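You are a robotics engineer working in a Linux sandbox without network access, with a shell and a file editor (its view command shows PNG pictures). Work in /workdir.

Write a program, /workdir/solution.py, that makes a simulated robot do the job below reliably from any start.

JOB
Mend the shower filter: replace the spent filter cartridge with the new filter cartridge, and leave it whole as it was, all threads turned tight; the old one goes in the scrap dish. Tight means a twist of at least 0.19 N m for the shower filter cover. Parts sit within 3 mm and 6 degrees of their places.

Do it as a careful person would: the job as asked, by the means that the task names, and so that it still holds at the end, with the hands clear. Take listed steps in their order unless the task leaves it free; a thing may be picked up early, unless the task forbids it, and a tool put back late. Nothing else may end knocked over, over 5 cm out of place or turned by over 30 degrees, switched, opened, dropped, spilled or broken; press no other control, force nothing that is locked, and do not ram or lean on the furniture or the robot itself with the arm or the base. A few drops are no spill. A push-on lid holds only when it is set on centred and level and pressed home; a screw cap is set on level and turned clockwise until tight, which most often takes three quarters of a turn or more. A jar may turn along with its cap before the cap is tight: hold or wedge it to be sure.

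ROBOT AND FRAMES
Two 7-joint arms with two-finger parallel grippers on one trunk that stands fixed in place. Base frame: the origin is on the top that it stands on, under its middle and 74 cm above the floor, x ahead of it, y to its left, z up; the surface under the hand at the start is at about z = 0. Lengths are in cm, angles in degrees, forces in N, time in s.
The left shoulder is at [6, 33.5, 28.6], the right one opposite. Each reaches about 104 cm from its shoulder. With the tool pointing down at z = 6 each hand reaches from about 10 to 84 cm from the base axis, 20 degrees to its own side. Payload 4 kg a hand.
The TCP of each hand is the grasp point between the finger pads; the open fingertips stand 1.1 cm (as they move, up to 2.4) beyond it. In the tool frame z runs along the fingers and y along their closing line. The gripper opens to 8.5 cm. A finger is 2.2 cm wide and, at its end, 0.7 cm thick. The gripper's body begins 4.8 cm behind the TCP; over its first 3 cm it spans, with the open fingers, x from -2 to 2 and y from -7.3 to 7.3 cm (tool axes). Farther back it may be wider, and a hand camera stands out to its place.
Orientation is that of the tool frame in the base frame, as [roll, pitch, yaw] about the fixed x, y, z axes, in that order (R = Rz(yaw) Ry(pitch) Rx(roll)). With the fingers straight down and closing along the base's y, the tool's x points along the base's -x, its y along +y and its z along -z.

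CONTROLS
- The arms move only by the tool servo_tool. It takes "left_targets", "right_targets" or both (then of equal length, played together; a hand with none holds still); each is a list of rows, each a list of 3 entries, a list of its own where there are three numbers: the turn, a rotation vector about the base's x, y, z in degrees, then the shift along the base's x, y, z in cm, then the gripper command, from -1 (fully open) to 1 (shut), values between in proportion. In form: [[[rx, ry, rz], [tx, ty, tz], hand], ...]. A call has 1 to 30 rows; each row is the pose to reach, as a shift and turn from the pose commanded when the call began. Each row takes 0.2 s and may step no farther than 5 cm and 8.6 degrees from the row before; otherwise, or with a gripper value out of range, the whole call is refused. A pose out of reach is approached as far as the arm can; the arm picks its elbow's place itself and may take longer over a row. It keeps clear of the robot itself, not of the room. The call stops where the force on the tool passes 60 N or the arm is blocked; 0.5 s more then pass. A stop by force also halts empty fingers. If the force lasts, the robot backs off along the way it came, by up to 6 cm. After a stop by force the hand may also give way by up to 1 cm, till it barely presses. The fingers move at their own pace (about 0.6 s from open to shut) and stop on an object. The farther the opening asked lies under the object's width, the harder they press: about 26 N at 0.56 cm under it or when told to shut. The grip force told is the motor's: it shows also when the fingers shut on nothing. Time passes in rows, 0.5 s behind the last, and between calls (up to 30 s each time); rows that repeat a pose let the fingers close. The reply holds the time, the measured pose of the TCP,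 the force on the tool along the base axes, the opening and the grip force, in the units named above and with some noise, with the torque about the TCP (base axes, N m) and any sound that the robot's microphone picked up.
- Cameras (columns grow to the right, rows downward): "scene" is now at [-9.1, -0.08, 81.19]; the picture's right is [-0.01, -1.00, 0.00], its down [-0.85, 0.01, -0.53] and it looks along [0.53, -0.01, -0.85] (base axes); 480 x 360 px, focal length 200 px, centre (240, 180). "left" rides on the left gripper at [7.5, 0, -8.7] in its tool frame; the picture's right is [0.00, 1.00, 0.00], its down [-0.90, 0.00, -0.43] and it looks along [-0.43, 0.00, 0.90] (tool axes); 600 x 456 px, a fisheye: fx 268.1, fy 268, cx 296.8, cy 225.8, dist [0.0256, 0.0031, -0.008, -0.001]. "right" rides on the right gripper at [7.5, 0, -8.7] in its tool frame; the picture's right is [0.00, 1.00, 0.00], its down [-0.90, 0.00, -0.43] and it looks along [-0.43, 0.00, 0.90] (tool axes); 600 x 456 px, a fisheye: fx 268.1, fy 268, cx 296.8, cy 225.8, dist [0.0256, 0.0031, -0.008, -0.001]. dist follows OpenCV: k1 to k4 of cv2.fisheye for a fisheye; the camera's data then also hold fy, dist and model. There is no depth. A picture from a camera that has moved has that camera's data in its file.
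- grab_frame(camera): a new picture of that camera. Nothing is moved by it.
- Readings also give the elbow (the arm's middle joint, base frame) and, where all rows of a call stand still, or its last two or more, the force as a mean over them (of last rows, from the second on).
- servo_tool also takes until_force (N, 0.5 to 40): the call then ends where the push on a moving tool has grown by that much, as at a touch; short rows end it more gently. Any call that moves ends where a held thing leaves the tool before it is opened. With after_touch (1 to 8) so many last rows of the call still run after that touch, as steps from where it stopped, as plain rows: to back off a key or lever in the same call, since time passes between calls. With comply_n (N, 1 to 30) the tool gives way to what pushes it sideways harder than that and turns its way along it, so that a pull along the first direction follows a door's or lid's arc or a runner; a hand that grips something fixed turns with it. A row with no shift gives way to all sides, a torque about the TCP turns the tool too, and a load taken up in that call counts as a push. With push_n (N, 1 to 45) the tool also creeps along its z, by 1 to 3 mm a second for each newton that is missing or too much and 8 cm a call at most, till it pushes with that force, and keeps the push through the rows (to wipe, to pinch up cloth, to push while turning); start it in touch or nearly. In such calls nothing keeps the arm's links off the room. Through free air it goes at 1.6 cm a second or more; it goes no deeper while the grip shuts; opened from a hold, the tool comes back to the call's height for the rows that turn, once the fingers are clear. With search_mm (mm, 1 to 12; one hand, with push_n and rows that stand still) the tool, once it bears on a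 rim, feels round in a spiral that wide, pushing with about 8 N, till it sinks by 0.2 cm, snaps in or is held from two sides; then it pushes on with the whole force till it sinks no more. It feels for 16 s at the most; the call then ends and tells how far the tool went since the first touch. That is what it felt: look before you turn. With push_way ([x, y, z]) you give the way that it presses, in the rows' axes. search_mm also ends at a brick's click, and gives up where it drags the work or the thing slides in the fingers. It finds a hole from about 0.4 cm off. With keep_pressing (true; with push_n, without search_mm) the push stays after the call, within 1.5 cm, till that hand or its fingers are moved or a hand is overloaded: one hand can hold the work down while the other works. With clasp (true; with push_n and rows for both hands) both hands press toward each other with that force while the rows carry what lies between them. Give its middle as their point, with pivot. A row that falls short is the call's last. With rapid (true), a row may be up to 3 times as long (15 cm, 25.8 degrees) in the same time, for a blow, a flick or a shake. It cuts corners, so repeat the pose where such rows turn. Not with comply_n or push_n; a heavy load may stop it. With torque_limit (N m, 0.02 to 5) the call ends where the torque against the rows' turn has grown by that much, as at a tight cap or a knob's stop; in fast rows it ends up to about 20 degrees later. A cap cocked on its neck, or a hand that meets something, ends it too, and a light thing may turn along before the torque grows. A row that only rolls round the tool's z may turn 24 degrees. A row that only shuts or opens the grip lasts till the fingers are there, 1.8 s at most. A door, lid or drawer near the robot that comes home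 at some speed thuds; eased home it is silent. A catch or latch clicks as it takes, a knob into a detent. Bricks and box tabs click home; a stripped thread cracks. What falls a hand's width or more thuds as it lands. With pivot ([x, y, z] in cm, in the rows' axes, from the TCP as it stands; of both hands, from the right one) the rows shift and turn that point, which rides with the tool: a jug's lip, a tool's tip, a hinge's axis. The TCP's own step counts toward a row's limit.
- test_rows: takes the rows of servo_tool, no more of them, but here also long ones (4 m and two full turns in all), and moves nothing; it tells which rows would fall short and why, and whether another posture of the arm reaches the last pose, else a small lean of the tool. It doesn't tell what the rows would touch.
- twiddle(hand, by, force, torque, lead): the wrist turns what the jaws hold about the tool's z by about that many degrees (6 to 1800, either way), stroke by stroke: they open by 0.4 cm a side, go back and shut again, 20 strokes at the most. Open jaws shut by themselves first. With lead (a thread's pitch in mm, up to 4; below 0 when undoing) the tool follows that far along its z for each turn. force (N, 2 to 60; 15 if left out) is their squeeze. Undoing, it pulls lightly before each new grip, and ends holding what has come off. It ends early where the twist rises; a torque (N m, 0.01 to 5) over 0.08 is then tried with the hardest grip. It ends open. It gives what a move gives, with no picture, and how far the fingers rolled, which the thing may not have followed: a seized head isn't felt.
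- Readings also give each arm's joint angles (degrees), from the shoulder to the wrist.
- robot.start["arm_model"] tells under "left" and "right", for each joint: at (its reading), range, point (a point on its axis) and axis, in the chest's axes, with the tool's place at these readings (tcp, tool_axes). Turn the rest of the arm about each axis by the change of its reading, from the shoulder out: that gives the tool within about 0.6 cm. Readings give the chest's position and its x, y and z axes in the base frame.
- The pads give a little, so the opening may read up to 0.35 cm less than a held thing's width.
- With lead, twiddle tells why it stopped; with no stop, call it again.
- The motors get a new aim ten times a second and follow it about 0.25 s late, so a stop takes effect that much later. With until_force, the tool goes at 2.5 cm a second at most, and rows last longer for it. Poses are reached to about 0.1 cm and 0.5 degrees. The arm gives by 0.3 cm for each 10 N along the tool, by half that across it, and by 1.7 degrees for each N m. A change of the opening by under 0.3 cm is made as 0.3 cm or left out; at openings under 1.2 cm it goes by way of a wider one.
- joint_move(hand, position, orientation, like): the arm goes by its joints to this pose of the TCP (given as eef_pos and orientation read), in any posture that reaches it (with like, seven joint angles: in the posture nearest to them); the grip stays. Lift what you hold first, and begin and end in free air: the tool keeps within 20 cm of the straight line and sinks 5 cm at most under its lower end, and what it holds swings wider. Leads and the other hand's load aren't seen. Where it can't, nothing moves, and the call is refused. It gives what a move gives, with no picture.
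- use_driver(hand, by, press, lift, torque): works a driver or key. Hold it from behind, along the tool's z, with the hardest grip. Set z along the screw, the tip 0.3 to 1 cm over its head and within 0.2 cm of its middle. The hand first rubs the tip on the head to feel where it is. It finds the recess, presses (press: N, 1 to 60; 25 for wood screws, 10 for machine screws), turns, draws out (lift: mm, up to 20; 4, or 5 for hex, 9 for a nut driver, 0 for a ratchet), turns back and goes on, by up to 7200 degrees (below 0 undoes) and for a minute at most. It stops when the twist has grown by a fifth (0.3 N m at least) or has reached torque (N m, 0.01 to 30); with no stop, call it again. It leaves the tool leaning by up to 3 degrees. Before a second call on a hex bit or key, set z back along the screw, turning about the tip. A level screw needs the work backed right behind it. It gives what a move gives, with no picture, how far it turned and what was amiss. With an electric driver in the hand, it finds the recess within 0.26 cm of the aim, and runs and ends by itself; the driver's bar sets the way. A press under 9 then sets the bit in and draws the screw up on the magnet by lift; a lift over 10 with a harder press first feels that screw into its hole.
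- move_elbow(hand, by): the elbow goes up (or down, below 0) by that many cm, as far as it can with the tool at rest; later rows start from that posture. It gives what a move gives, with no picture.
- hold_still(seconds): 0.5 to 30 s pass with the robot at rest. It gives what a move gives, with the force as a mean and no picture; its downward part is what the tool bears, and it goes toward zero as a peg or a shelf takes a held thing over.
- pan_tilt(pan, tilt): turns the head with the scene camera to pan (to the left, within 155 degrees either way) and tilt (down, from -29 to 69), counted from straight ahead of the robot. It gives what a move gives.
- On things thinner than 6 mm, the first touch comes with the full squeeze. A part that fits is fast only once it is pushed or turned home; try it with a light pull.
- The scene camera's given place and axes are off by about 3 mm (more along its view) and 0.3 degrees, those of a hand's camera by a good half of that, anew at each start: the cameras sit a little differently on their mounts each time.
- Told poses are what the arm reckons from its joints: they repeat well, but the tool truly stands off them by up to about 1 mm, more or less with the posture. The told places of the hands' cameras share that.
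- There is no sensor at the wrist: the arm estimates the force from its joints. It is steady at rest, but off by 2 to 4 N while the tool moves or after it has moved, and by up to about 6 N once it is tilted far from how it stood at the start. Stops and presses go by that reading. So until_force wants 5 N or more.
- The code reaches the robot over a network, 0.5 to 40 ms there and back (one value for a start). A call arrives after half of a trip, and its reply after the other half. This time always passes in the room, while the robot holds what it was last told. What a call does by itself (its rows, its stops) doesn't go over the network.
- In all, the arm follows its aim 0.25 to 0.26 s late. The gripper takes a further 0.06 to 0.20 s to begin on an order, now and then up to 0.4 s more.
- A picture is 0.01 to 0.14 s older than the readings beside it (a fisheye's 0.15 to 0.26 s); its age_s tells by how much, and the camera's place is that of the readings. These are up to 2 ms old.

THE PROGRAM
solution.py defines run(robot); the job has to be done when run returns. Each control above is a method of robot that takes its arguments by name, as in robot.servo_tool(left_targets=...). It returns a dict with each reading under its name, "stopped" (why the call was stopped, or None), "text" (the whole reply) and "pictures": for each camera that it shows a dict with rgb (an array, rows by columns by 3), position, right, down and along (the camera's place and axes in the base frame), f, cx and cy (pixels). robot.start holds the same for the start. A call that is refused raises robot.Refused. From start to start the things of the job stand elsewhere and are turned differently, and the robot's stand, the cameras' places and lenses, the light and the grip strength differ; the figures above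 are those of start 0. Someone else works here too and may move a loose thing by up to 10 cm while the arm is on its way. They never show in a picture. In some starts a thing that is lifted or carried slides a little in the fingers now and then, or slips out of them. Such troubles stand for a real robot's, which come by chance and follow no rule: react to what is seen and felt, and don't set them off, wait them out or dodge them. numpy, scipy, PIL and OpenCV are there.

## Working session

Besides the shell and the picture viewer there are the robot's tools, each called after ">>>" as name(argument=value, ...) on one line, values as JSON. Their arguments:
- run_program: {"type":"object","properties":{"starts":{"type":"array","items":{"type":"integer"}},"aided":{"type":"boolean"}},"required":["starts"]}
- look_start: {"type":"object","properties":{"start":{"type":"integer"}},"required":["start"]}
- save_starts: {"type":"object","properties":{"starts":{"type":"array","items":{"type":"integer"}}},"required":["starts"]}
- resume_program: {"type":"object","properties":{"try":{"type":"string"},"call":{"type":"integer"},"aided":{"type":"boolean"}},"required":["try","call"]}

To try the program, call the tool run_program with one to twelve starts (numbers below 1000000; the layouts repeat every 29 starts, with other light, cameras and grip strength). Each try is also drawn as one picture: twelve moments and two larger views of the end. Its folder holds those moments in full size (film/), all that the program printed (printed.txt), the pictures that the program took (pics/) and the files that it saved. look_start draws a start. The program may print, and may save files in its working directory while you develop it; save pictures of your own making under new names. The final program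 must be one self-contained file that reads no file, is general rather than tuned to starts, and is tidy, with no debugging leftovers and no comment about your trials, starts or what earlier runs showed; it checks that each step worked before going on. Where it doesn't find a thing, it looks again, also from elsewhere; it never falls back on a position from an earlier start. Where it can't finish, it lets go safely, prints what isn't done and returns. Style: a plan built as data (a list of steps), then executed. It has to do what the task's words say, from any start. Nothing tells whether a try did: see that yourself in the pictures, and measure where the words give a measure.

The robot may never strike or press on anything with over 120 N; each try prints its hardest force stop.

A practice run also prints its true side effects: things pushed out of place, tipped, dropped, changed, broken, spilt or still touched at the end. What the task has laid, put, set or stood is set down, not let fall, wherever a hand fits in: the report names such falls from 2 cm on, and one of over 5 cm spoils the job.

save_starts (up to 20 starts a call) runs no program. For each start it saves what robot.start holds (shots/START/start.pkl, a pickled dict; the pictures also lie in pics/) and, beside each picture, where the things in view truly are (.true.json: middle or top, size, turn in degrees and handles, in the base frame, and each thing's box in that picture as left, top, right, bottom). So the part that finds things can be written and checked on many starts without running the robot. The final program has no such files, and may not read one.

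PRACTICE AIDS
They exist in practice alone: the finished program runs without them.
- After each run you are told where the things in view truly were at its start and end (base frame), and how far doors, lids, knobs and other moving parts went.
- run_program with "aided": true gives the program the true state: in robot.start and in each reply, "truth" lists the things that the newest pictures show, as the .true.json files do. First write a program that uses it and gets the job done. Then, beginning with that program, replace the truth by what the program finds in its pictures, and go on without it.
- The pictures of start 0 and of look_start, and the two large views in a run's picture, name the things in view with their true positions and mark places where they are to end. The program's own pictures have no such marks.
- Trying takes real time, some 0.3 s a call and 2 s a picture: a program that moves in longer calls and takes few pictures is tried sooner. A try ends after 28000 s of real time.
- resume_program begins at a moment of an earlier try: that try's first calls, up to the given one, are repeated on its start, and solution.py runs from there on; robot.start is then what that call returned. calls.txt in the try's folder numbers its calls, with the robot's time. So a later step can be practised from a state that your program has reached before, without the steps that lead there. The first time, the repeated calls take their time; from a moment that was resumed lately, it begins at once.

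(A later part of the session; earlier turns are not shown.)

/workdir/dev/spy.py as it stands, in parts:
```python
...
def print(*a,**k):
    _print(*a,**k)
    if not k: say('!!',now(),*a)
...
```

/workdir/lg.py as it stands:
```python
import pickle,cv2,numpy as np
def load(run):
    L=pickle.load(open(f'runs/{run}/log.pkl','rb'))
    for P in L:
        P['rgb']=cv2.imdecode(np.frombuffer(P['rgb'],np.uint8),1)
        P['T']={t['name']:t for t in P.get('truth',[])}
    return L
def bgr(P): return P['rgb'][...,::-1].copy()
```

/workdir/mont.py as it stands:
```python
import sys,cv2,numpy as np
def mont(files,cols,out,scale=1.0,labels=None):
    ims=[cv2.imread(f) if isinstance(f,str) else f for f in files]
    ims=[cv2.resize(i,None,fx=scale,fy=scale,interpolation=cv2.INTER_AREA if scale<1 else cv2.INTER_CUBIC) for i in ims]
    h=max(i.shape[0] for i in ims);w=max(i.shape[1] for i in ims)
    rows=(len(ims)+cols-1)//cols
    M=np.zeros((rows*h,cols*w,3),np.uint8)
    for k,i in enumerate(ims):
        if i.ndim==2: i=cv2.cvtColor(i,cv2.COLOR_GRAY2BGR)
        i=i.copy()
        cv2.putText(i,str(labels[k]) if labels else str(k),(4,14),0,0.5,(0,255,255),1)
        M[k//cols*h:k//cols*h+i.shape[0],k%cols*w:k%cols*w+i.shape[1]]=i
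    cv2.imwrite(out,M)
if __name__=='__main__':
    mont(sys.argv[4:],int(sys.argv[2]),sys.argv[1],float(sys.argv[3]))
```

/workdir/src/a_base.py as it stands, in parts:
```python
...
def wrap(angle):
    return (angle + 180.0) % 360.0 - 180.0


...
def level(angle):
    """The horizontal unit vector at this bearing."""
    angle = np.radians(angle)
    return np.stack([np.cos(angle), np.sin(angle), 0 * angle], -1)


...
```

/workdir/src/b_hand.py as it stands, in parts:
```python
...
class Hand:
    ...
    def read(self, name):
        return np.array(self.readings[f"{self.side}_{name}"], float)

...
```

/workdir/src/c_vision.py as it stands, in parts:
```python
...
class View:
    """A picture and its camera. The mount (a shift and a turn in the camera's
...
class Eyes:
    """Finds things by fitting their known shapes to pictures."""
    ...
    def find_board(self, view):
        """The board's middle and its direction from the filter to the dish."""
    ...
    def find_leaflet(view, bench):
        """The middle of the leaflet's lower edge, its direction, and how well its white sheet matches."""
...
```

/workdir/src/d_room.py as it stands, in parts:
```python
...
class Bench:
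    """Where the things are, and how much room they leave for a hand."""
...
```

View /workdir/v/a.png

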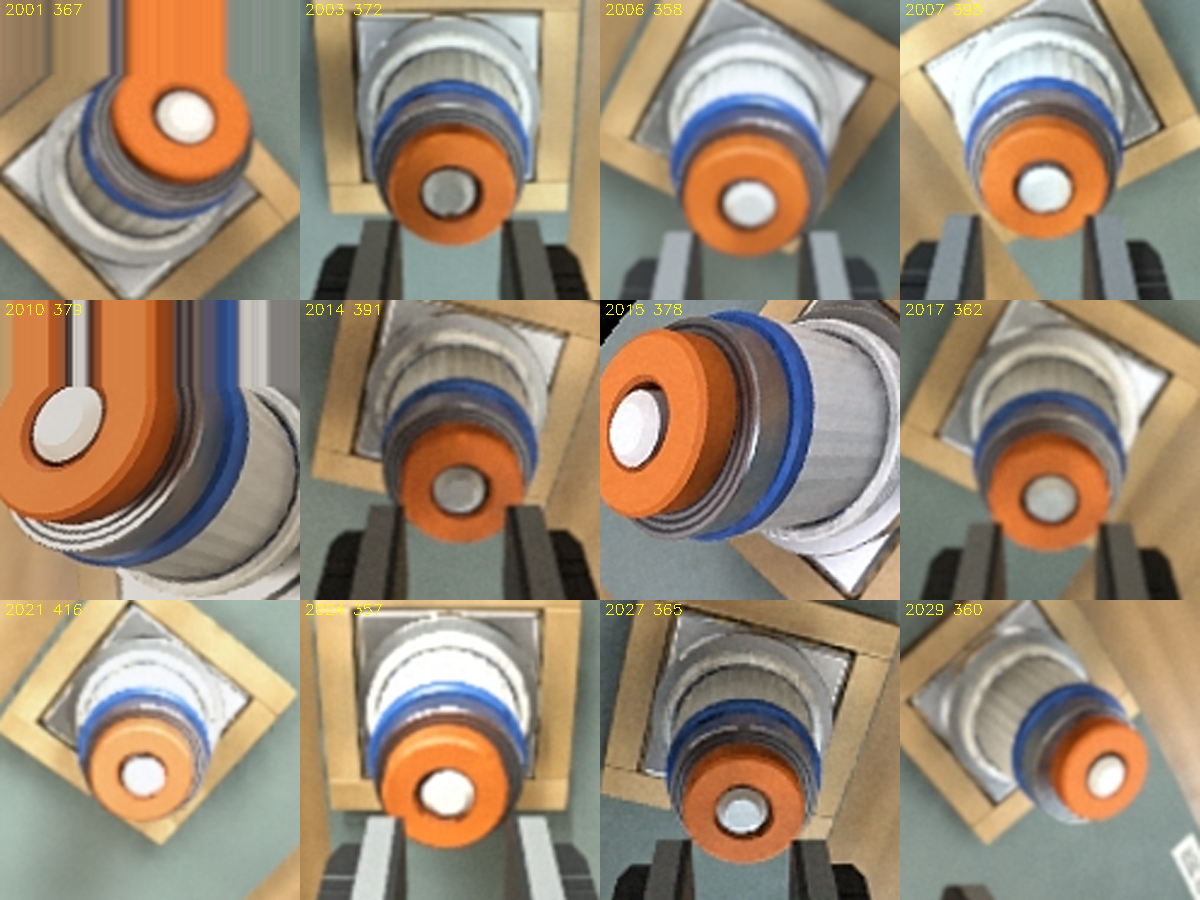

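>>> run_program(starts=[2031,2034,2037,2038,2040,2041,2045,2047,2048,2052,2054,2055])

```text
start 2031: the program ran to its end; ended at 239 s after 131 calls; force stops 0; side effects: none; picture: runs/058_start2031/film.png
truly, at the start (base frame, cm): new filter cartridge middle [40.6, 1.3, 2.9], turned -144.0 degrees; shower filter cover middle [55.8, -13.5, 6.8], turned 135.0 degrees; scrap top [25.7, 15.8, 1.3], turned 135.0 degrees; shower filter leaflet middle [33.6, -27.0, 13.3], turned 127.0 degrees; scrap dish middle [25.7, 15.8, 2.2], turned 135.0 degrees; shower filter work board middle [41.4, -2.5, 0.9], turned 135.0 degrees; shower filter base middle [55.8, -13.5, 4.8], turned 135.0 degrees
truly, at the end (base frame, cm): new filter cartridge middle [40.6, 1.3, 2.9], turned -144.0 degrees; shower filter cover middle [55.8, -13.5, 6.8], turned 135.0 degrees; scrap top [25.7, 15.8, 1.3], turned 135.0 degrees; shower filter work board middle [41.4, -2.5, 0.9], turned 135.0 degrees; scrap dish middle [25.7, 15.8, 2.2], turned 135.0 degrees; shower filter base middle [55.8, -13.5, 4.8], turned 135.0 degrees; shower filter leaflet middle [33.6, -27.0, 13.3], turned 127.0 degrees
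find the filter and the dish: the filter was not found
find the filter and the dish: the filter was not found
find the filter and the dish: the filter was not found
find the filter and the dish: the filter was not found
find the filter and the dish: the filter was not found
find the filter and the dish: the filter was not found
find the filter and the dish: the filter was not found
Not done: find the filter and the dish; find the new cartridge; unscrew the cover and put it aside; pull the seal off and put it aside; take the screen off and put it aside; pull the spent cartridge off and put it in the dish; fit the new cartridge; put the screen back; put the seal back; screw the cover on tight; see that the spent cartridge is in the dish

start 2034: the program ran to its end; ended at 552 s after 366 calls; force stops 0; side effects: none; picture: runs/058_start2034/film.png
truly, at the start (base frame, cm): new filter cartridge middle [49.5, 11.9, 2.9], turned 89.0 degrees; shower filter cover middle [32.5, -9.8, 6.8], turned 45.0 degrees; scrap top [61.7, 20.3, 1.3], turned 45.0 degrees; shower filter leaflet middle [24.4, 14.8, 13.3], turned 45.0 degrees; shower filter work board middle [43.5, 4.6, 0.9], turned 45.0 degrees; scrap dish middle [61.7, 20.3, 2.2], turned 45.0 degrees; shower filter base middle [32.5, -9.8, 4.8], turned 45.0 degrees
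truly, at the end (base frame, cm): shower filter cover middle [32.4, -9.8, 6.8], turned 93.0 degrees; spent filter cartridge middle [61.7, 19.8, 3.3], turned 50.0 degrees; scrap top [61.7, 20.3, 1.3], turned 45.0 degrees; scrap dish middle [61.7, 20.3, 2.2], turned 45.0 degrees; shower filter work board middle [43.4, 4.6, 0.9], turned 45.0 degrees; shower filter leaflet middle [24.4, 14.8, 13.3], turned 45.0 degrees
The filter has its new cartridge and is tight; the spent one is in the dish.

start 2037: the program ran to its end; ended at 647 s after 428 calls; force stops 0; side effects: none; picture: runs/058_start2037/film.png
truly, at the start (base frame, cm): new filter cartridge middle [35.9, 10.6, 2.9], turned 4.0 degrees; shower filter cover middle [55.8, -13.5, 6.8], turned 135.0 degrees; scrap top [25.7, 15.8, 1.3], turned 135.0 degrees; shower filter leaflet middle [33.2, -23.5, 13.3], turned 136.0 degrees; shower filter work board middle [41.4, -2.5, 0.9], turned 135.0 degrees; shower filter base middle [55.8, -13.5, 4.8], turned 135.0 degrees; scrap dish middle [25.7, 15.8, 2.2], turned 135.0 degrees
truly, at the end (base frame, cm): new filter cartridge middle [55.9, -13.5, 4.7], turned -1.0 degrees; shower filter cover middle [55.9, -13.6, 6.8], turned -165.0 degrees; spent filter cartridge middle [26.1, 16.0, 3.3], turned -80.0 degrees; scrap top [25.7, 15.7, 1.3], turned 135.0 degrees; scrap dish middle [25.7, 15.7, 2.2], turned 135.0 degrees; shower filter work board middle [41.4, -2.5, 0.9], turned 135.0 degrees; shower filter leaflet middle [33.2, -23.5, 13.3], turned 136.0 degrees
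put the screen back: the sediment screen slid in the fingers
put the seal back: the seal slipped out of the fingers
The filter has its new cartridge and is tight; the spent one is in the dish.

start 2038: the program ran to its end; ended at 607 s after 402 calls; force stops 0; side effects: none; picture: runs/058_start2038/film.png
truly, at the start (base frame, cm): new filter cartridge middle [44.4, 2.3, 2.9], turned 74.0 degrees; shower filter cover middle [39.9, -19.0, 6.8], turned 90.0 degrees; scrap top [39.3, 23.0, 1.3], turned 90.0 degrees; shower filter base middle [39.9, -19.0, 4.8], turned 90.0 degrees; shower filter work board middle [37.5, -1.0, 0.9], turned 90.0 degrees; scrap dish middle [39.3, 23.0, 2.2], turned 90.0 degrees; shower filter leaflet middle [17.2, -2.3, 13.3], turned 94.0 degrees
truly, at the end (base frame, cm): new filter cartridge middle [40.0, -19.1, 4.7], turned 73.0 degrees; shower filter cover middle [40.0, -19.1, 6.8], turned 120.0 degrees; spent filter cartridge middle [40.0, 22.5, 3.3], turned -155.0 degrees; scrap top [39.4, 22.9, 1.3], turned 90.0 degrees; scrap dish middle [39.4, 22.9, 2.2], turned 90.0 degrees; shower filter work board middle [37.6, -1.1, 0.9], turned 90.0 degrees; shower filter leaflet middle [17.2, -2.3, 13.3], turned 94.0 degrees; shower filter base middle [40.0, -19.1, 4.8], turned 89.0 degrees
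put the seal back: the seal slid in the fingers
The filter has its new cartridge and is tight; the spent one is in the dish.

start 2040: the program ran to its end; ended at 589 s after 386 calls; force stops 0; side effects: none; picture: runs/058_start2040/film.png
truly, at the start (base frame, cm): new filter cartridge middle [28.1, 1.9, 2.9], turned 37.0 degrees; shower filter cover middle [25.1, 24.0, 6.8], turned -90.0 degrees; scrap top [25.7, -18.0, 1.3], turned -90.0 degrees; shower filter leaflet middle [50.5, 1.5, 13.3], turned -103.0 degrees; shower filter work board middle [27.5, 6.0, 0.9], turned -90.0 degrees; shower filter base middle [25.1, 24.0, 4.8], turned -90.0 degrees; scrap dish middle [25.7, -18.0, 2.2], turned -90.0 degrees
truly, at the end (base frame, cm): new filter cartridge middle [24.7, 24.0, 4.7], turned 37.0 degrees; shower filter cover middle [24.7, 24.0, 6.8], turned -67.0 degrees; spent filter cartridge middle [25.1, -17.9, 3.3], turned -77.0 degrees; scrap top [25.5, -18.0, 1.3], turned -90.0 degrees; scrap dish middle [25.5, -18.0, 2.2], turned -90.0 degrees
The filter has its new cartridge and is tight; the spent one is in the dish.

start 2041: the program ran to its end; ended at 593 s after 385 calls; force stops 0; side effects: none; picture: runs/058_start2041/film.png
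truly, at the start (base frame, cm): new filter cartridge middle [34.3, 2.8, 2.9], turned 95.0 degrees; shower filter cover middle [55.8, -13.5, 6.8], turned 135.0 degrees; scrap top [25.7, 15.8, 1.3], turned 135.0 degrees; shower filter leaflet middle [29.1, -19.1, 13.3], turned 140.0 degrees; shower filter work board middle [41.4, -2.5, 0.9], turned 135.0 degrees; scrap dish middle [25.7, 15.8, 2.2], turned 135.0 degrees; shower filter base middle [55.8, -13.5, 4.8], turned 135.0 degrees
truly, at the end (base frame, cm): new filter cartridge middle [56.1, -13.6, 4.7], turned 95.0 degrees; shower filter cover middle [56.0, -13.6, 6.8], turned -164.0 degrees; spent filter cartridge middle [25.6, 16.6, 3.3], turned 179.0 degrees; scrap top [25.9, 15.8, 1.3], turned 134.0 degrees; scrap dish middle [25.9, 15.8, 2.2], turned 134.0 degrees; shower filter work board middle [41.6, -2.6, 0.9], turned 135.0 degrees; shower filter leaflet middle [29.1, -19.1, 13.3], turned 140.0 degrees
The filter has its new cartridge and is tight; the spent one is in the dish.

start 2045: the program ran to its end; ended at 596 s after 388 calls; force stops 0; side effects: none; picture: runs/058_start2045/film.png
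truly, at the start (base frame, cm): new filter cartridge middle [24.2, 16.4, 2.9], turned 68.0 degrees; shower filter cover middle [25.1, 24.0, 6.8], turned -90.0 degrees; scrap top [25.7, -18.0, 1.3], turned -90.0 degrees; shower filter leaflet middle [53.5, 9.7, 13.3], turned -105.0 degrees; shower filter work board middle [27.5, 6.0, 0.9], turned -90.0 degrees; scrap dish middle [25.7, -18.0, 2.2], turned -90.0 degrees; shower filter base middle [25.1, 24.0, 4.8], turned -90.0 degrees
truly, at the end (base frame, cm): new filter cartridge middle [25.2, 24.1, 4.7], turned 69.0 degrees; shower filter cover middle [25.2, 24.1, 6.8], turned -69.0 degrees; spent filter cartridge middle [25.4, -18.1, 3.3], turned -64.0 degrees; scrap top [25.7, -18.0, 1.3], turned -90.0 degrees; scrap dish middle [25.7, -18.0, 2.2], turned -90.0 degrees
The filter has its new cartridge and is tight; the spent one is in the dish.

start 2047: the program ran to its end; ended at 644 s after 420 calls; force stops 0; side effects: none; picture: runs/058_start2047/film.png
truly, at the start (base frame, cm): new filter cartridge middle [48.1, 2.4, 2.9], turned -102.0 degrees; shower filter cover middle [44.9, -24.0, 6.8], turned 90.0 degrees; scrap top [44.3, 18.0, 1.3], turned 90.0 degrees; scrap dish middle [44.3, 18.0, 2.2], turned 90.0 degrees; shower filter base middle [44.9, -24.0, 4.8], turned 90.0 degrees; shower filter work board middle [42.5, -6.0, 0.9], turned 90.0 degrees; shower filter leaflet middle [17.4, -1.9, 13.3], turned 91.0 degrees
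truly, at the end (base frame, cm): new filter cartridge middle [45.2, -24.0, 4.7], turned -103.0 degrees; shower filter cover middle [45.2, -24.0, 6.8], turned 99.0 degrees; spent filter cartridge middle [45.0, 17.8, 3.3], turned -150.0 degrees; scrap top [44.4, 18.0, 1.3], turned 90.0 degrees; scrap dish middle [44.4, 18.0, 2.2], turned 90.0 degrees; shower filter leaflet middle [17.4, -1.9, 13.3], turned 91.0 degrees; shower filter work board middle [42.7, -6.1, 0.9], turned 90.0 degrees
put the seal back: the seal is not as it was seen before
screw the cover on tight: the cover slipped out of the fingers
The filter has its new cartridge and is tight; the spent one is in the dish.

start 2048: the program ran to its end; ended at 566 s after 378 calls; force stops 0; side effects: none; picture: runs/058_start2048/film.png
truly, at the start (base frame, cm): new filter cartridge middle [46.9, -9.8, 2.9], turned 146.0 degrees; shower filter cover middle [55.8, -13.5, 6.8], turned 135.0 degrees; scrap top [25.7, 15.8, 1.3], turned 135.0 degrees; shower filter leaflet middle [27.0, -18.9, 13.3], turned 144.0 degrees; shower filter work board middle [41.4, -2.5, 0.9], turned 135.0 degrees; scrap dish middle [25.7, 15.8, 2.2], turned 135.0 degrees; shower filter base middle [55.8, -13.5, 4.8], turned 135.0 degrees
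truly, at the end (base frame, cm): new filter cartridge middle [56.0, -13.5, 4.7], turned 144.0 degrees; shower filter cover middle [55.9, -13.6, 6.8], turned 165.0 degrees; spent filter cartridge middle [26.3, 15.7, 3.3], turned 171.0 degrees; scrap top [25.8, 15.7, 1.3], turned 135.0 degrees; scrap dish middle [25.8, 15.7, 2.2], turned 135.0 degrees; shower filter leaflet middle [27.0, -18.9, 13.3], turned 144.0 degrees; shower filter work board middle [41.5, -2.5, 0.9], turned 135.0 degrees
The filter has its new cartridge and is tight; the spent one is in the dish.

start 2052: the program ran to its end; ended at 563 s after 377 calls; force stops 0; side effects: none; picture: runs/058_start2052/film.png
truly, at the start (base frame, cm): new filter cartridge middle [36.9, -18.9, 2.9], turned 124.0 degrees; shower filter cover middle [26.0, -14.9, 6.8], turned 0.0 degrees; scrap top [68.0, -14.3, 1.3], turned 0.0 degrees; shower filter leaflet middle [37.7, 9.0, 13.3], turned -4.0 degrees; shower filter work board middle [44.0, -12.5, 0.9], turned 0.0 degrees; shower filter base middle [26.0, -14.9, 4.8], turned 0.0 degrees; scrap dish middle [68.0, -14.3, 2.2], turned 0.0 degrees
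truly, at the end (base frame, cm): shower filter cover middle [25.8, -14.8, 6.8], turned 59.0 degrees; spent filter cartridge middle [67.4, -14.8, 3.3], turned -114.0 degrees; scrap top [67.8, -14.3, 1.3], turned 0.0 degrees; scrap dish middle [67.8, -14.3, 2.2], turned 0.0 degrees; shower filter work board middle [43.8, -12.4, 0.9], turned 0.0 degrees; shower filter leaflet middle [37.7, 9.0, 13.3], turned -4.0 degrees
The filter has its new cartridge and is tight; the spent one is in the dish.

start 2054: the program ran to its end; ended at 598 s after 397 calls; force stops 0; side effects: none; picture: runs/058_start2054/film.png
truly, at the start (base frame, cm): new filter cartridge middle [50.3, -2.2, 2.9], turned -20.0 degrees; shower filter cover middle [55.8, -13.5, 6.8], turned 135.0 degrees; scrap top [25.7, 15.8, 1.3], turned 135.0 degrees; shower filter leaflet middle [34.4, -28.6, 13.3], turned 144.0 degrees; shower filter work board middle [41.4, -2.5, 0.9], turned 135.0 degrees; scrap dish middle [25.7, 15.8, 2.2], turned 135.0 degrees; shower filter base middle [55.8, -13.5, 4.8], turned 135.0 degrees
truly, at the end (base frame, cm): new filter cartridge middle [55.7, -13.7, 4.7], turned -22.0 degrees; shower filter cover middle [55.7, -13.7, 6.8], turned 165.0 degrees; spent filter cartridge middle [25.8, 15.7, 3.3], turned -141.0 degrees; scrap top [25.7, 15.7, 1.3], turned 135.0 degrees; scrap dish middle [25.7, 15.7, 2.2], turned 135.0 degrees; shower filter work board middle [41.3, -2.6, 0.9], turned 135.0 degrees
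The filter has its new cartridge and is tight; the spent one is in the dish.

start 2055: the program ran to its end; ended at 609 s after 412 calls; force stops 0; side effects: none; picture: runs/058_start2055/film.png
truly, at the start (base frame, cm): new filter cartridge middle [42.7, -11.0, 2.9], turned 2.0 degrees; shower filter cover middle [26.0, -14.9, 6.8], turned 0.0 degrees; scrap top [68.0, -14.3, 1.3], turned 0.0 degrees; shower filter leaflet middle [45.6, 10.3, 13.3], turned -10.0 degrees; shower filter work board middle [44.0, -12.5, 0.9], turned 0.0 degrees; shower filter base middle [26.0, -14.9, 4.8], turned 0.0 degrees; scrap dish middle [68.0, -14.3, 2.2], turned 0.0 degrees
truly, at the end (base frame, cm): shower filter cover middle [26.0, -14.9, 6.8], turned 62.0 degrees; spent filter cartridge middle [67.7, -14.6, 3.3], turned -90.0 degrees; scrap top [68.0, -14.3, 1.3], turned 0.0 degrees; scrap dish middle [68.0, -14.3, 2.2], turned 0.0 degrees; shower filter leaflet middle [45.6, 10.3, 13.3], turned -10.0 degrees; shower filter work board middle [44.0, -12.5, 0.9], turned 0.0 degrees
put the screen back: the sediment screen is not as it was seen before
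The filter has its new cartridge and is tight; the spent one is in the dish.
```

```bash
cd /workdir && cat > dev/v3.py <<'E'
import sys,glob,os,cv2,json
sys.path.insert(0,'/workdir')
from mont import mont
run,lo,hi=sys.argv[1],int(sys.argv[2]),int(sys.argv[3])
fs=sorted(glob.glob(f'runs/{run}/pics/*.png'),key=lambda f:int(os.path.basename(f).split('_')[0]))
fs=[f for f in fs if lo<=int(os.path.basename(f).split('_')[0])<=hi][:16]
mont([cv2.resize(cv2.imread(f),(360,274)) for f in fs],4,'v/a.png',1,[os.path.basename(f)[:3]+' '+str([round(x) for x in json.load(open(f[:-3]+'json'))['position']]) for f in fs])
E
python3 dev/v3.py 054_start2014 262 325
```

```text
(no output)
```

View /workdir/v/a.png

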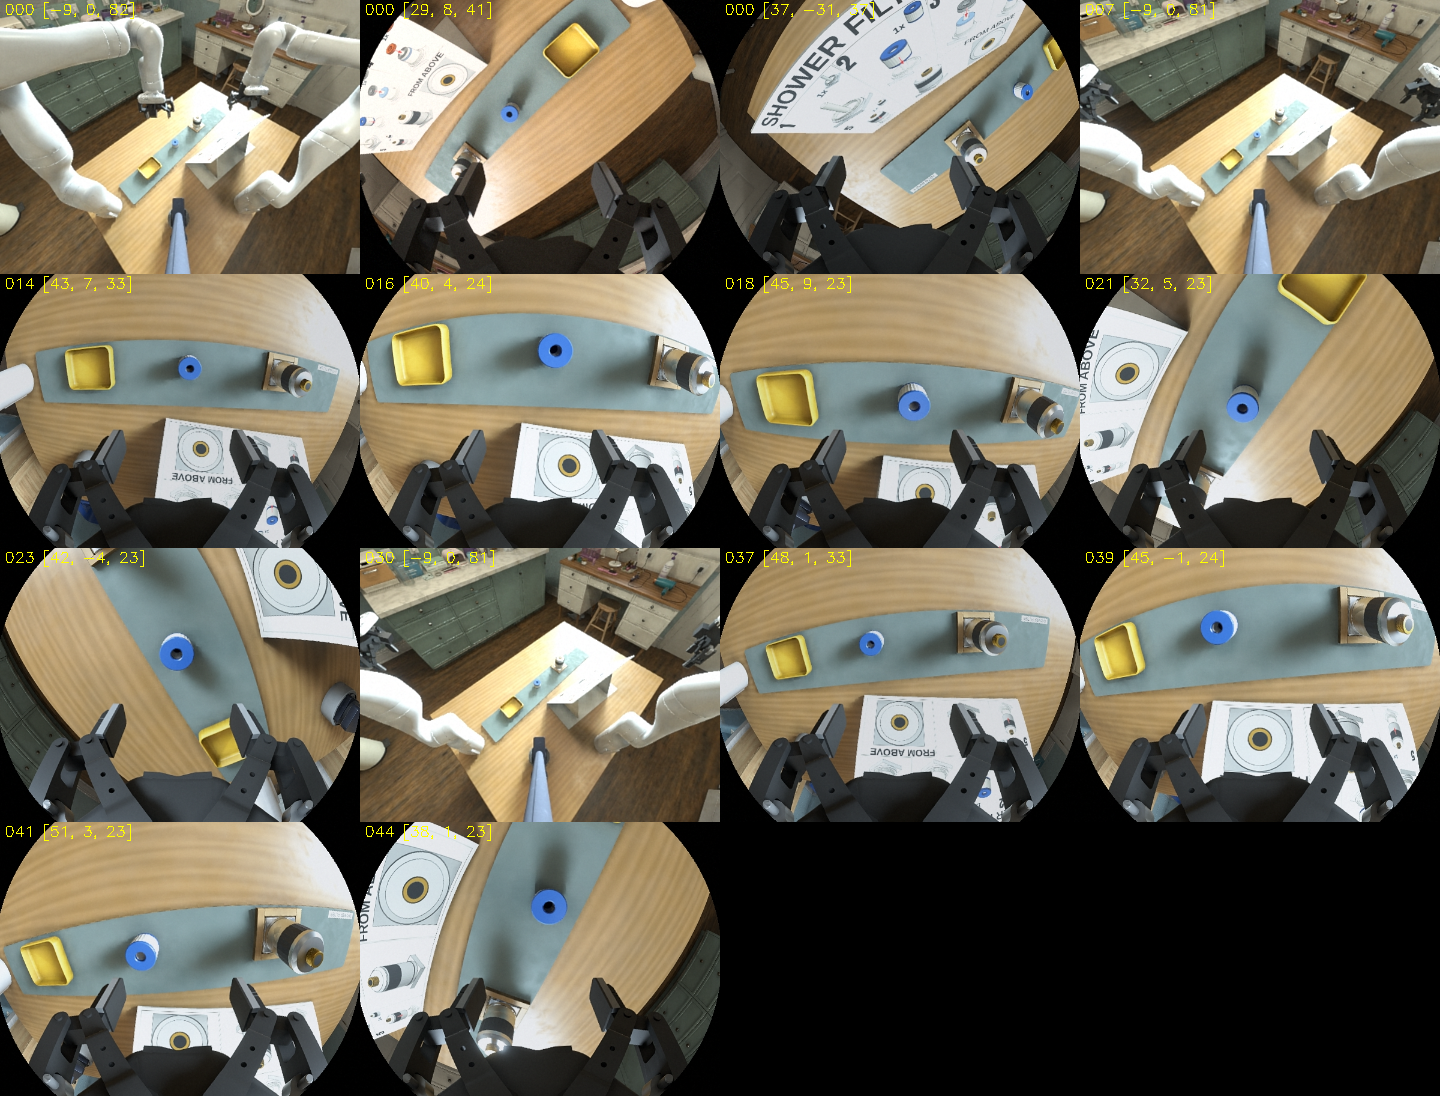

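```bash
cd /workdir; ls runs/058_start2031/pics | sort -n | head -30 | tr '\n' ' '; python3 dev/v3.py 058_start2031 0 45
```

```text
000_left.json 000_left.png 000_right.json 000_right.png 000_scene.json 000_scene.png 007_scene.json 007_scene.png 014_right.json 014_right.png 016_right.json 016_right.png 018_right.json 018_right.png 021_right.json 021_right.png 023_right.json 023_right.png 030_scene.json 030_scene.png 037_right.json 037_right.png 039_right.json 039_right.png 041_right.json 041_right.png 044_right.json 044_right.png 046_right.json 046_right.png 
```

View /workdir/v/a.png

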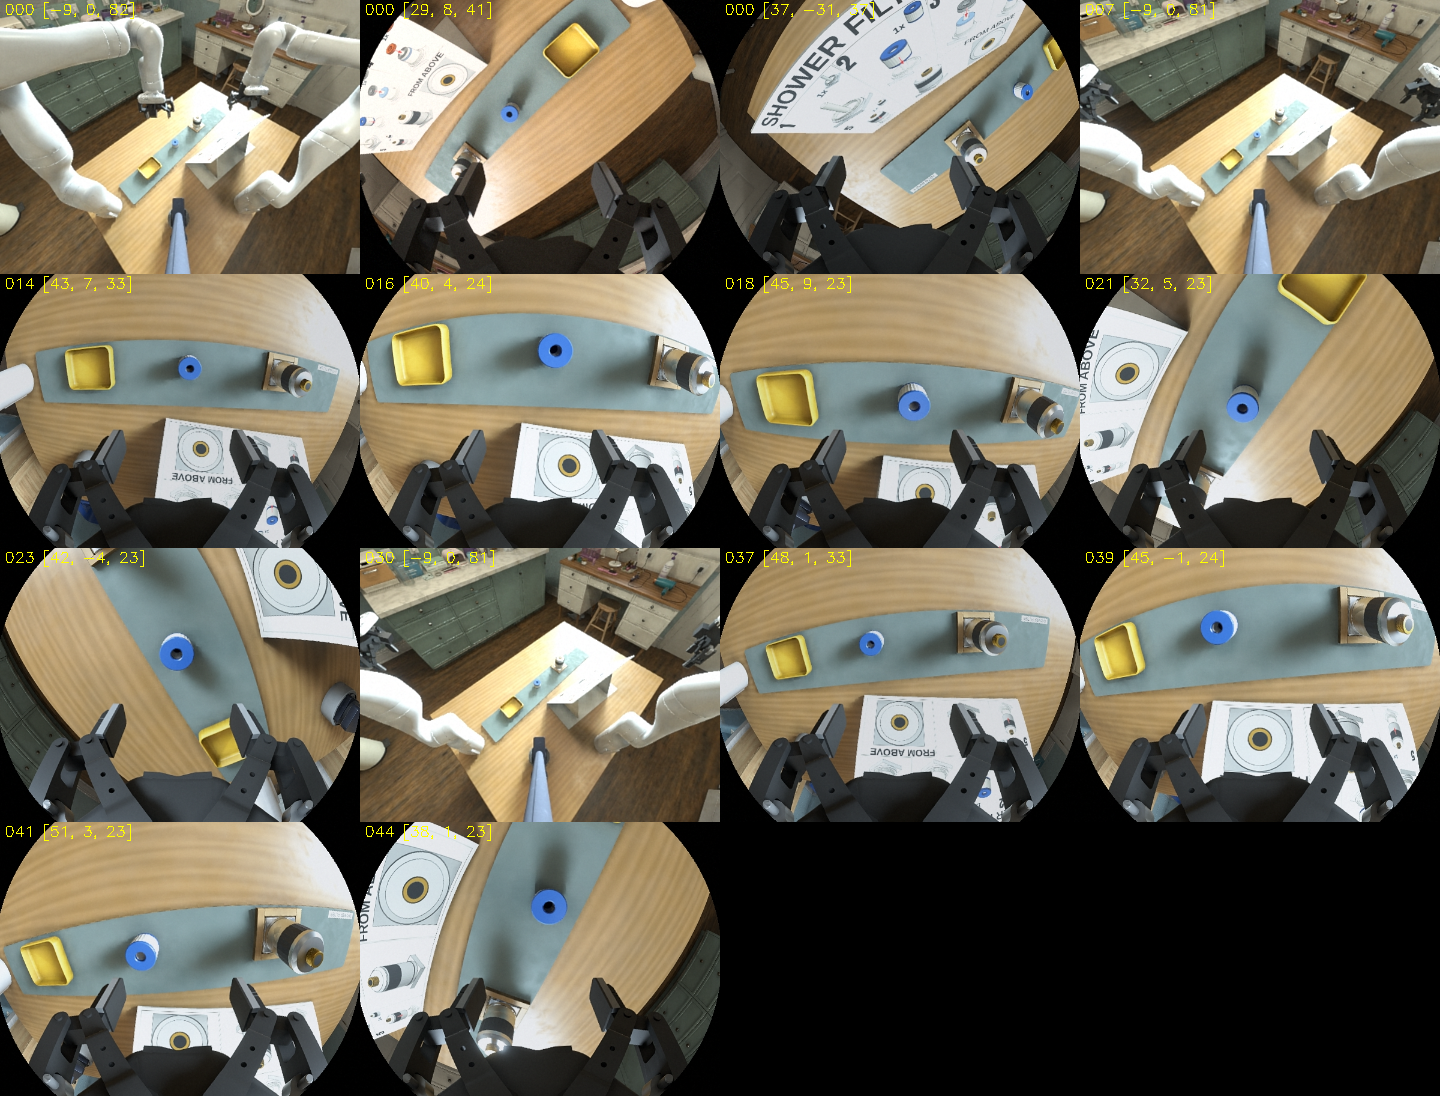

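>>> save_starts(starts=[3001,3002,3003,3004,3005,3006,3007,3008,3009,3010,3011,3012,3013,3014,3015,3016,3017,3018,3019,3020])

```text
shots/3001: start.pkl, pics/000_scene.true.json, pics/000_right.true.json, pics/000_left.true.json
shots/3002: start.pkl, pics/000_scene.true.json, pics/000_right.true.json, pics/000_left.true.json
shots/3003: start.pkl, pics/000_scene.true.json, pics/000_right.true.json, pics/000_left.true.json
shots/3004: start.pkl, pics/000_scene.true.json, pics/000_right.true.json, pics/000_left.true.json
shots/3005: start.pkl, pics/000_scene.true.json, pics/000_right.true.json, pics/000_left.true.json
shots/3006: start.pkl, pics/000_scene.true.json, pics/000_right.true.json, pics/000_left.true.json
shots/3007: start.pkl, pics/000_scene.true.json, pics/000_right.true.json, pics/000_left.true.json
shots/3008: start.pkl, pics/000_scene.true.json, pics/000_right.true.json, pics/000_left.true.json
shots/3009: start.pkl, pics/000_scene.true.json, pics/000_right.true.json, pics/000_left.true.json
shots/3010: start.pkl, pics/000_scene.true.json, pics/000_right.true.json, pics/000_left.true.json
shots/3011: start.pkl, pics/000_scene.true.json, pics/000_right.true.json, pics/000_left.true.json
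shots/3012: start.pkl, pics/000_scene.true.json, pics/000_right.true.json, pics/000_left.true.json
shots/3013: start.pkl, pics/000_scene.true.json, pics/000_right.true.json, pics/000_left.true.json
shots/3014: start.pkl, pics/000_scene.true.json, pics/000_right.true.json, pics/000_left.true.json
shots/3015: start.pkl, pics/000_scene.true.json, pics/000_right.true.json, pics/000_left.true.json
shots/3016: start.pkl, pics/000_scene.true.json, pics/000_right.true.json, pics/000_left.true.json
shots/3017: start.pkl, pics/000_scene.true.json, pics/000_right.true.json, pics/000_left.true.json
shots/3018: start.pkl, pics/000_scene.true.json, pics/000_right.true.json, pics/000_left.true.json
shots/3019: start.pkl, pics/000_scene.true.json, pics/000_right.true.json, pics/000_left.true.json
shots/3020: start.pkl, pics/000_scene.true.json, pics/000_right.true.json, pics/000_left.true.json
```

>>> save_starts(starts=[3021,3022,3023,3024,3025,3026,3027,3028,3029,3030,3031,3032,3033,3034,3035,3036,3037,3038,3039,3040])

```text
shots/3021: start.pkl, pics/000_scene.true.json, pics/000_right.true.json, pics/000_left.true.json
shots/3022: start.pkl, pics/000_scene.true.json, pics/000_right.true.json, pics/000_left.true.json
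shots/3023: start.pkl, pics/000_scene.true.json, pics/000_right.true.json, pics/000_left.true.json
shots/3024: start.pkl, pics/000_scene.true.json, pics/000_right.true.json, pics/000_left.true.json
shots/3025: start.pkl, pics/000_scene.true.json, pics/000_right.true.json, pics/000_left.true.json
shots/3026: start.pkl, pics/000_scene.true.json, pics/000_right.true.json, pics/000_left.true.json
shots/3027: start.pkl, pics/000_scene.true.json, pics/000_right.true.json, pics/000_left.true.json
shots/3028: start.pkl, pics/000_scene.true.json, pics/000_right.true.json, pics/000_left.true.json
shots/3029: start.pkl, pics/000_scene.true.json, pics/000_right.true.json, pics/000_left.true.json
shots/3030: start.pkl, pics/000_scene.true.json, pics/000_right.true.json, pics/000_left.true.json
shots/3031: start.pkl, pics/000_scene.true.json, pics/000_right.true.json, pics/000_left.true.json
shots/3032: start.pkl, pics/000_scene.true.json, pics/000_right.true.json, pics/000_left.true.json
shots/3033: start.pkl, pics/000_scene.true.json, pics/000_right.true.json, pics/000_left.true.json
shots/3034: start.pkl, pics/000_scene.true.json, pics/000_right.true.json, pics/000_left.true.json
shots/3035: start.pkl, pics/000_scene.true.json, pics/000_right.true.json, pics/000_left.true.json
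shots/3036: start.pkl, pics/000_scene.true.json, pics/000_right.true.json, pics/000_left.true.json
shots/3037: start.pkl, pics/000_scene.true.json, pics/000_right.true.json, pics/000_left.true.json
shots/3038: start.pkl, pics/000_scene.true.json, pics/000_right.true.json, pics/000_left.true.json
shots/3039: start.pkl, pics/000_scene.true.json, pics/000_right.true.json, pics/000_left.true.json
shots/3040: start.pkl, pics/000_scene.true.json, pics/000_right.true.json, pics/000_left.true.json
```

>>> save_starts(starts=[3041,3042,3043,3044,3045,3046,3047,3048,3049,3050,3051,3052,3053,3054,3055,3056,3057,3058,3059,3060])

```text
shots/3041: start.pkl, pics/000_scene.true.json, pics/000_right.true.json, pics/000_left.true.json
shots/3042: start.pkl, pics/000_scene.true.json, pics/000_right.true.json, pics/000_left.true.json
shots/3043: start.pkl, pics/000_scene.true.json, pics/000_right.true.json, pics/000_left.true.json
shots/3044: start.pkl, pics/000_scene.true.json, pics/000_right.true.json, pics/000_left.true.json
shots/3045: start.pkl, pics/000_scene.true.json, pics/000_right.true.json, pics/000_left.true.json
shots/3046: start.pkl, pics/000_scene.true.json, pics/000_right.true.json, pics/000_left.true.json
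shots/3047: start.pkl, pics/000_scene.true.json, pics/000_right.true.json, pics/000_left.true.json
shots/3048: start.pkl, pics/000_scene.true.json, pics/000_right.true.json, pics/000_left.true.json
shots/3049: start.pkl, pics/000_scene.true.json, pics/000_right.true.json, pics/000_left.true.json
shots/3050: start.pkl, pics/000_scene.true.json, pics/000_right.true.json, pics/000_left.true.json
shots/3051: start.pkl, pics/000_scene.true.json, pics/000_right.true.json, pics/000_left.true.json
shots/3052: start.pkl, pics/000_scene.true.json, pics/000_right.true.json, pics/000_left.true.json
shots/3053: start.pkl, pics/000_scene.true.json, pics/000_right.true.json, pics/000_left.true.json
shots/3054: start.pkl, pics/000_scene.true.json, pics/000_right.true.json, pics/000_left.true.json
shots/3055: start.pkl, pics/000_scene.true.json, pics/000_right.true.json, pics/000_left.true.json
shots/3056: start.pkl, pics/000_scene.true.json, pics/000_right.true.json, pics/000_left.true.json
shots/3057: start.pkl, pics/000_scene.true.json, pics/000_right.true.json, pics/000_left.true.json
shots/3058: start.pkl, pics/000_scene.true.json, pics/000_right.true.json, pics/000_left.true.json
shots/3059: start.pkl, pics/000_scene.true.json, pics/000_right.true.json, pics/000_left.true.json
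shots/3060: start.pkl, pics/000_scene.true.json, pics/000_right.true.json, pics/000_left.true.json
```

>>> save_starts(starts=[3061,3062,3063,3064,3065,3066,3067,3068,3069,3070,3071,3072,3073,3074,3075,3076,3077,3078,3079,3080])

```text
shots/3061: start.pkl, pics/000_scene.true.json, pics/000_right.true.json, pics/000_left.true.json
shots/3062: start.pkl, pics/000_scene.true.json, pics/000_right.true.json, pics/000_left.true.json
shots/3063: start.pkl, pics/000_scene.true.json, pics/000_right.true.json, pics/000_left.true.json
shots/3064: start.pkl, pics/000_scene.true.json, pics/000_right.true.json, pics/000_left.true.json
shots/3065: start.pkl, pics/000_scene.true.json, pics/000_right.true.json, pics/000_left.true.json
shots/3066: start.pkl, pics/000_scene.true.json, pics/000_right.true.json, pics/000_left.true.json
shots/3067: start.pkl, pics/000_scene.true.json, pics/000_right.true.json, pics/000_left.true.json
shots/3068: start.pkl, pics/000_scene.true.json, pics/000_right.true.json, pics/000_left.true.json
shots/3069: start.pkl, pics/000_scene.true.json, pics/000_right.true.json, pics/000_left.true.json
shots/3070: start.pkl, pics/000_scene.true.json, pics/000_right.true.json, pics/000_left.true.json
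shots/3071: start.pkl, pics/000_scene.true.json, pics/000_right.true.json, pics/000_left.true.json
shots/3072: start.pkl, pics/000_scene.true.json, pics/000_right.true.json, pics/000_left.true.json
shots/3073: start.pkl, pics/000_scene.true.json, pics/000_right.true.json, pics/000_left.true.json
shots/3074: start.pkl, pics/000_scene.true.json, pics/000_right.true.json, pics/000_left.true.json
shots/3075: start.pkl, pics/000_scene.true.json, pics/000_right.true.json, pics/000_left.true.json
shots/3076: start.pkl, pics/000_scene.true.json, pics/000_right.true.json, pics/000_left.true.json
shots/3077: start.pkl, pics/000_scene.true.json, pics/000_right.true.json, pics/000_left.true.json
shots/3078: start.pkl, pics/000_scene.true.json, pics/000_right.true.json, pics/000_left.true.json
shots/3079: start.pkl, pics/000_scene.true.json, pics/000_right.true.json, pics/000_left.true.json
shots/3080: start.pkl, pics/000_scene.true.json, pics/000_right.true.json, pics/000_left.true.json
```

```bash
cd /workdir && nproc; ls shots/0 shots/0/pics; cat > dev/scene_eval.py <<'E'
exec(open('/workdir/dev/vw.py').read())
import os,re
from multiprocessing import Pool
def pic(f):
    P=json.load(open(f[:-3]+'json')); P['rgb']=cv2.imread(f)[...,::-1].copy(); P['position']=np.array(P['position']); return P
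def truth(s):
    T={}
    for f in glob.glob(f'shots/{s%29}/pics/*.true.json'):
        d=json.load(open(f)); d=d if isinstance(d,list) else next(v for v in d.values() if isinstance(v,list))
        T.update({t['name']:t for t in d})
    return T
cases={}
for d in sorted(glob.glob('runs/0[3-9]*')):
    fs=[f for f in sorted(glob.glob(d+'/pics/*_scene.png')) if 0<int(os.path.basename(f)[:3])<12]
    if fs: cases['r'+d.split('start')[1]]=fs[0]
for d in glob.glob('shots/*'): cases['s'+os.path.basename(d)]=glob.glob(d+'/pics/*scene.png')[0]
def one(k):
    T=truth(int(k[1:])); v=View(pic(cases[k]),np.zeros(6)); E=Eyes(None); r=E.find_board(v)
    if not r: return k,None
    B=Bench(*r,[]); t=T['shower filter work board']; a=level(t['yaw'])
    e=B.post-T['shower filter cover']['centre']; de=B.dish-T['scrap dish']['centre']
    foot,d,sc=E.find_leaflet(v,B); l=T['shower filter leaflet']
    return k,(e@a,e@level(t['yaw']+90),wrap(B.direction-t['yaw']),de@a,de@level(t['yaw']+90),sc,(foot-l['centre'])@level(l['yaw']),(foot-l['centre'])@level(l['yaw']+90),wrap(d-l['yaw']))
if __name__=='__main__':
    cv2.setNumThreads(1)
    R=Pool().map(one,sorted(cases))
    print(len(R),'cases; none:',[k for k,r in R if r is None])
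    A=np.array([r for k,r in R if r]); print('median',np.median(A,0)); print('p95',np.percentile(abs(A-np.median(A,0)),95,0))
    for k,r in R:
        if r and (np.hypot(r[0],r[1])>2.5 or np.hypot(r[3],r[4])>2.5 or (r[5]>0.5 and (abs(r[6])>3 or abs(r[7]-np.median(A[:,7]))>3))): print(k,np.round(r,1))
    print('leaflet unsure',[(k,round(float(r[5]),2)) for k,r in R if r and r[5]<=0.5])
E
OMP_NUM_THREADS=1 python3 dev/scene_eval.py
```

```text
2
shots/0:
pics
start.pkl

shots/0/pics:
000_left.json
000_left.png
000_left.true.json
000_right.json
000_right.png
000_right.true.json
000_scene.json
000_scene.png
000_scene.true.json
201 cases; none: []
median [ 0.054 -0.125 -0.001 -0.172  0.27   0.785  0.004 -9.813  0.014]
p95 [1.076 0.901 0.485 1.327 0.853 0.102 1.553 0.98  1.494]
r1000 [ 0.7  0.1  0.1 -1.5  0.4  0.8  3.8 -9.4  1.2]
r2003 [  6.2  -0.1  -0.4  -1.3  -0.2   0.8  -0.2 -10.   -1.2]
r2031 [ 23.3  -0.6   0.3   1.   -0.1   0.4  21.2 -10.   30.5]
r62 [-5.6 -0.1 -0.1 -2.4  0.1  0.8 -0.4 -9.7 -0.5]
s1 [ 15.2  -0.4   0.2   0.6   0.    0.5   5.3 -10.5  -0.8]
s3005 [ 21.   -0.2  -0.    0.8   0.4   0.6   0.5 -10.2   0.6]
s3044 [ 0.6  0.1 -0.5 -0.3  0.   0.8  3.3 -9.6  1.5]
s3049 [ 0.8 -0.2 -0.1  0.7 -0.2  0.7  3.6 -9.7  1.1]
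s3076 [ 6.2  0.2  0.1 -1.5  0.5  0.7 -0.2 -9.4  0.1]
leaflet unsure [('r2031', 0.37), ('s1', 0.47)]
```

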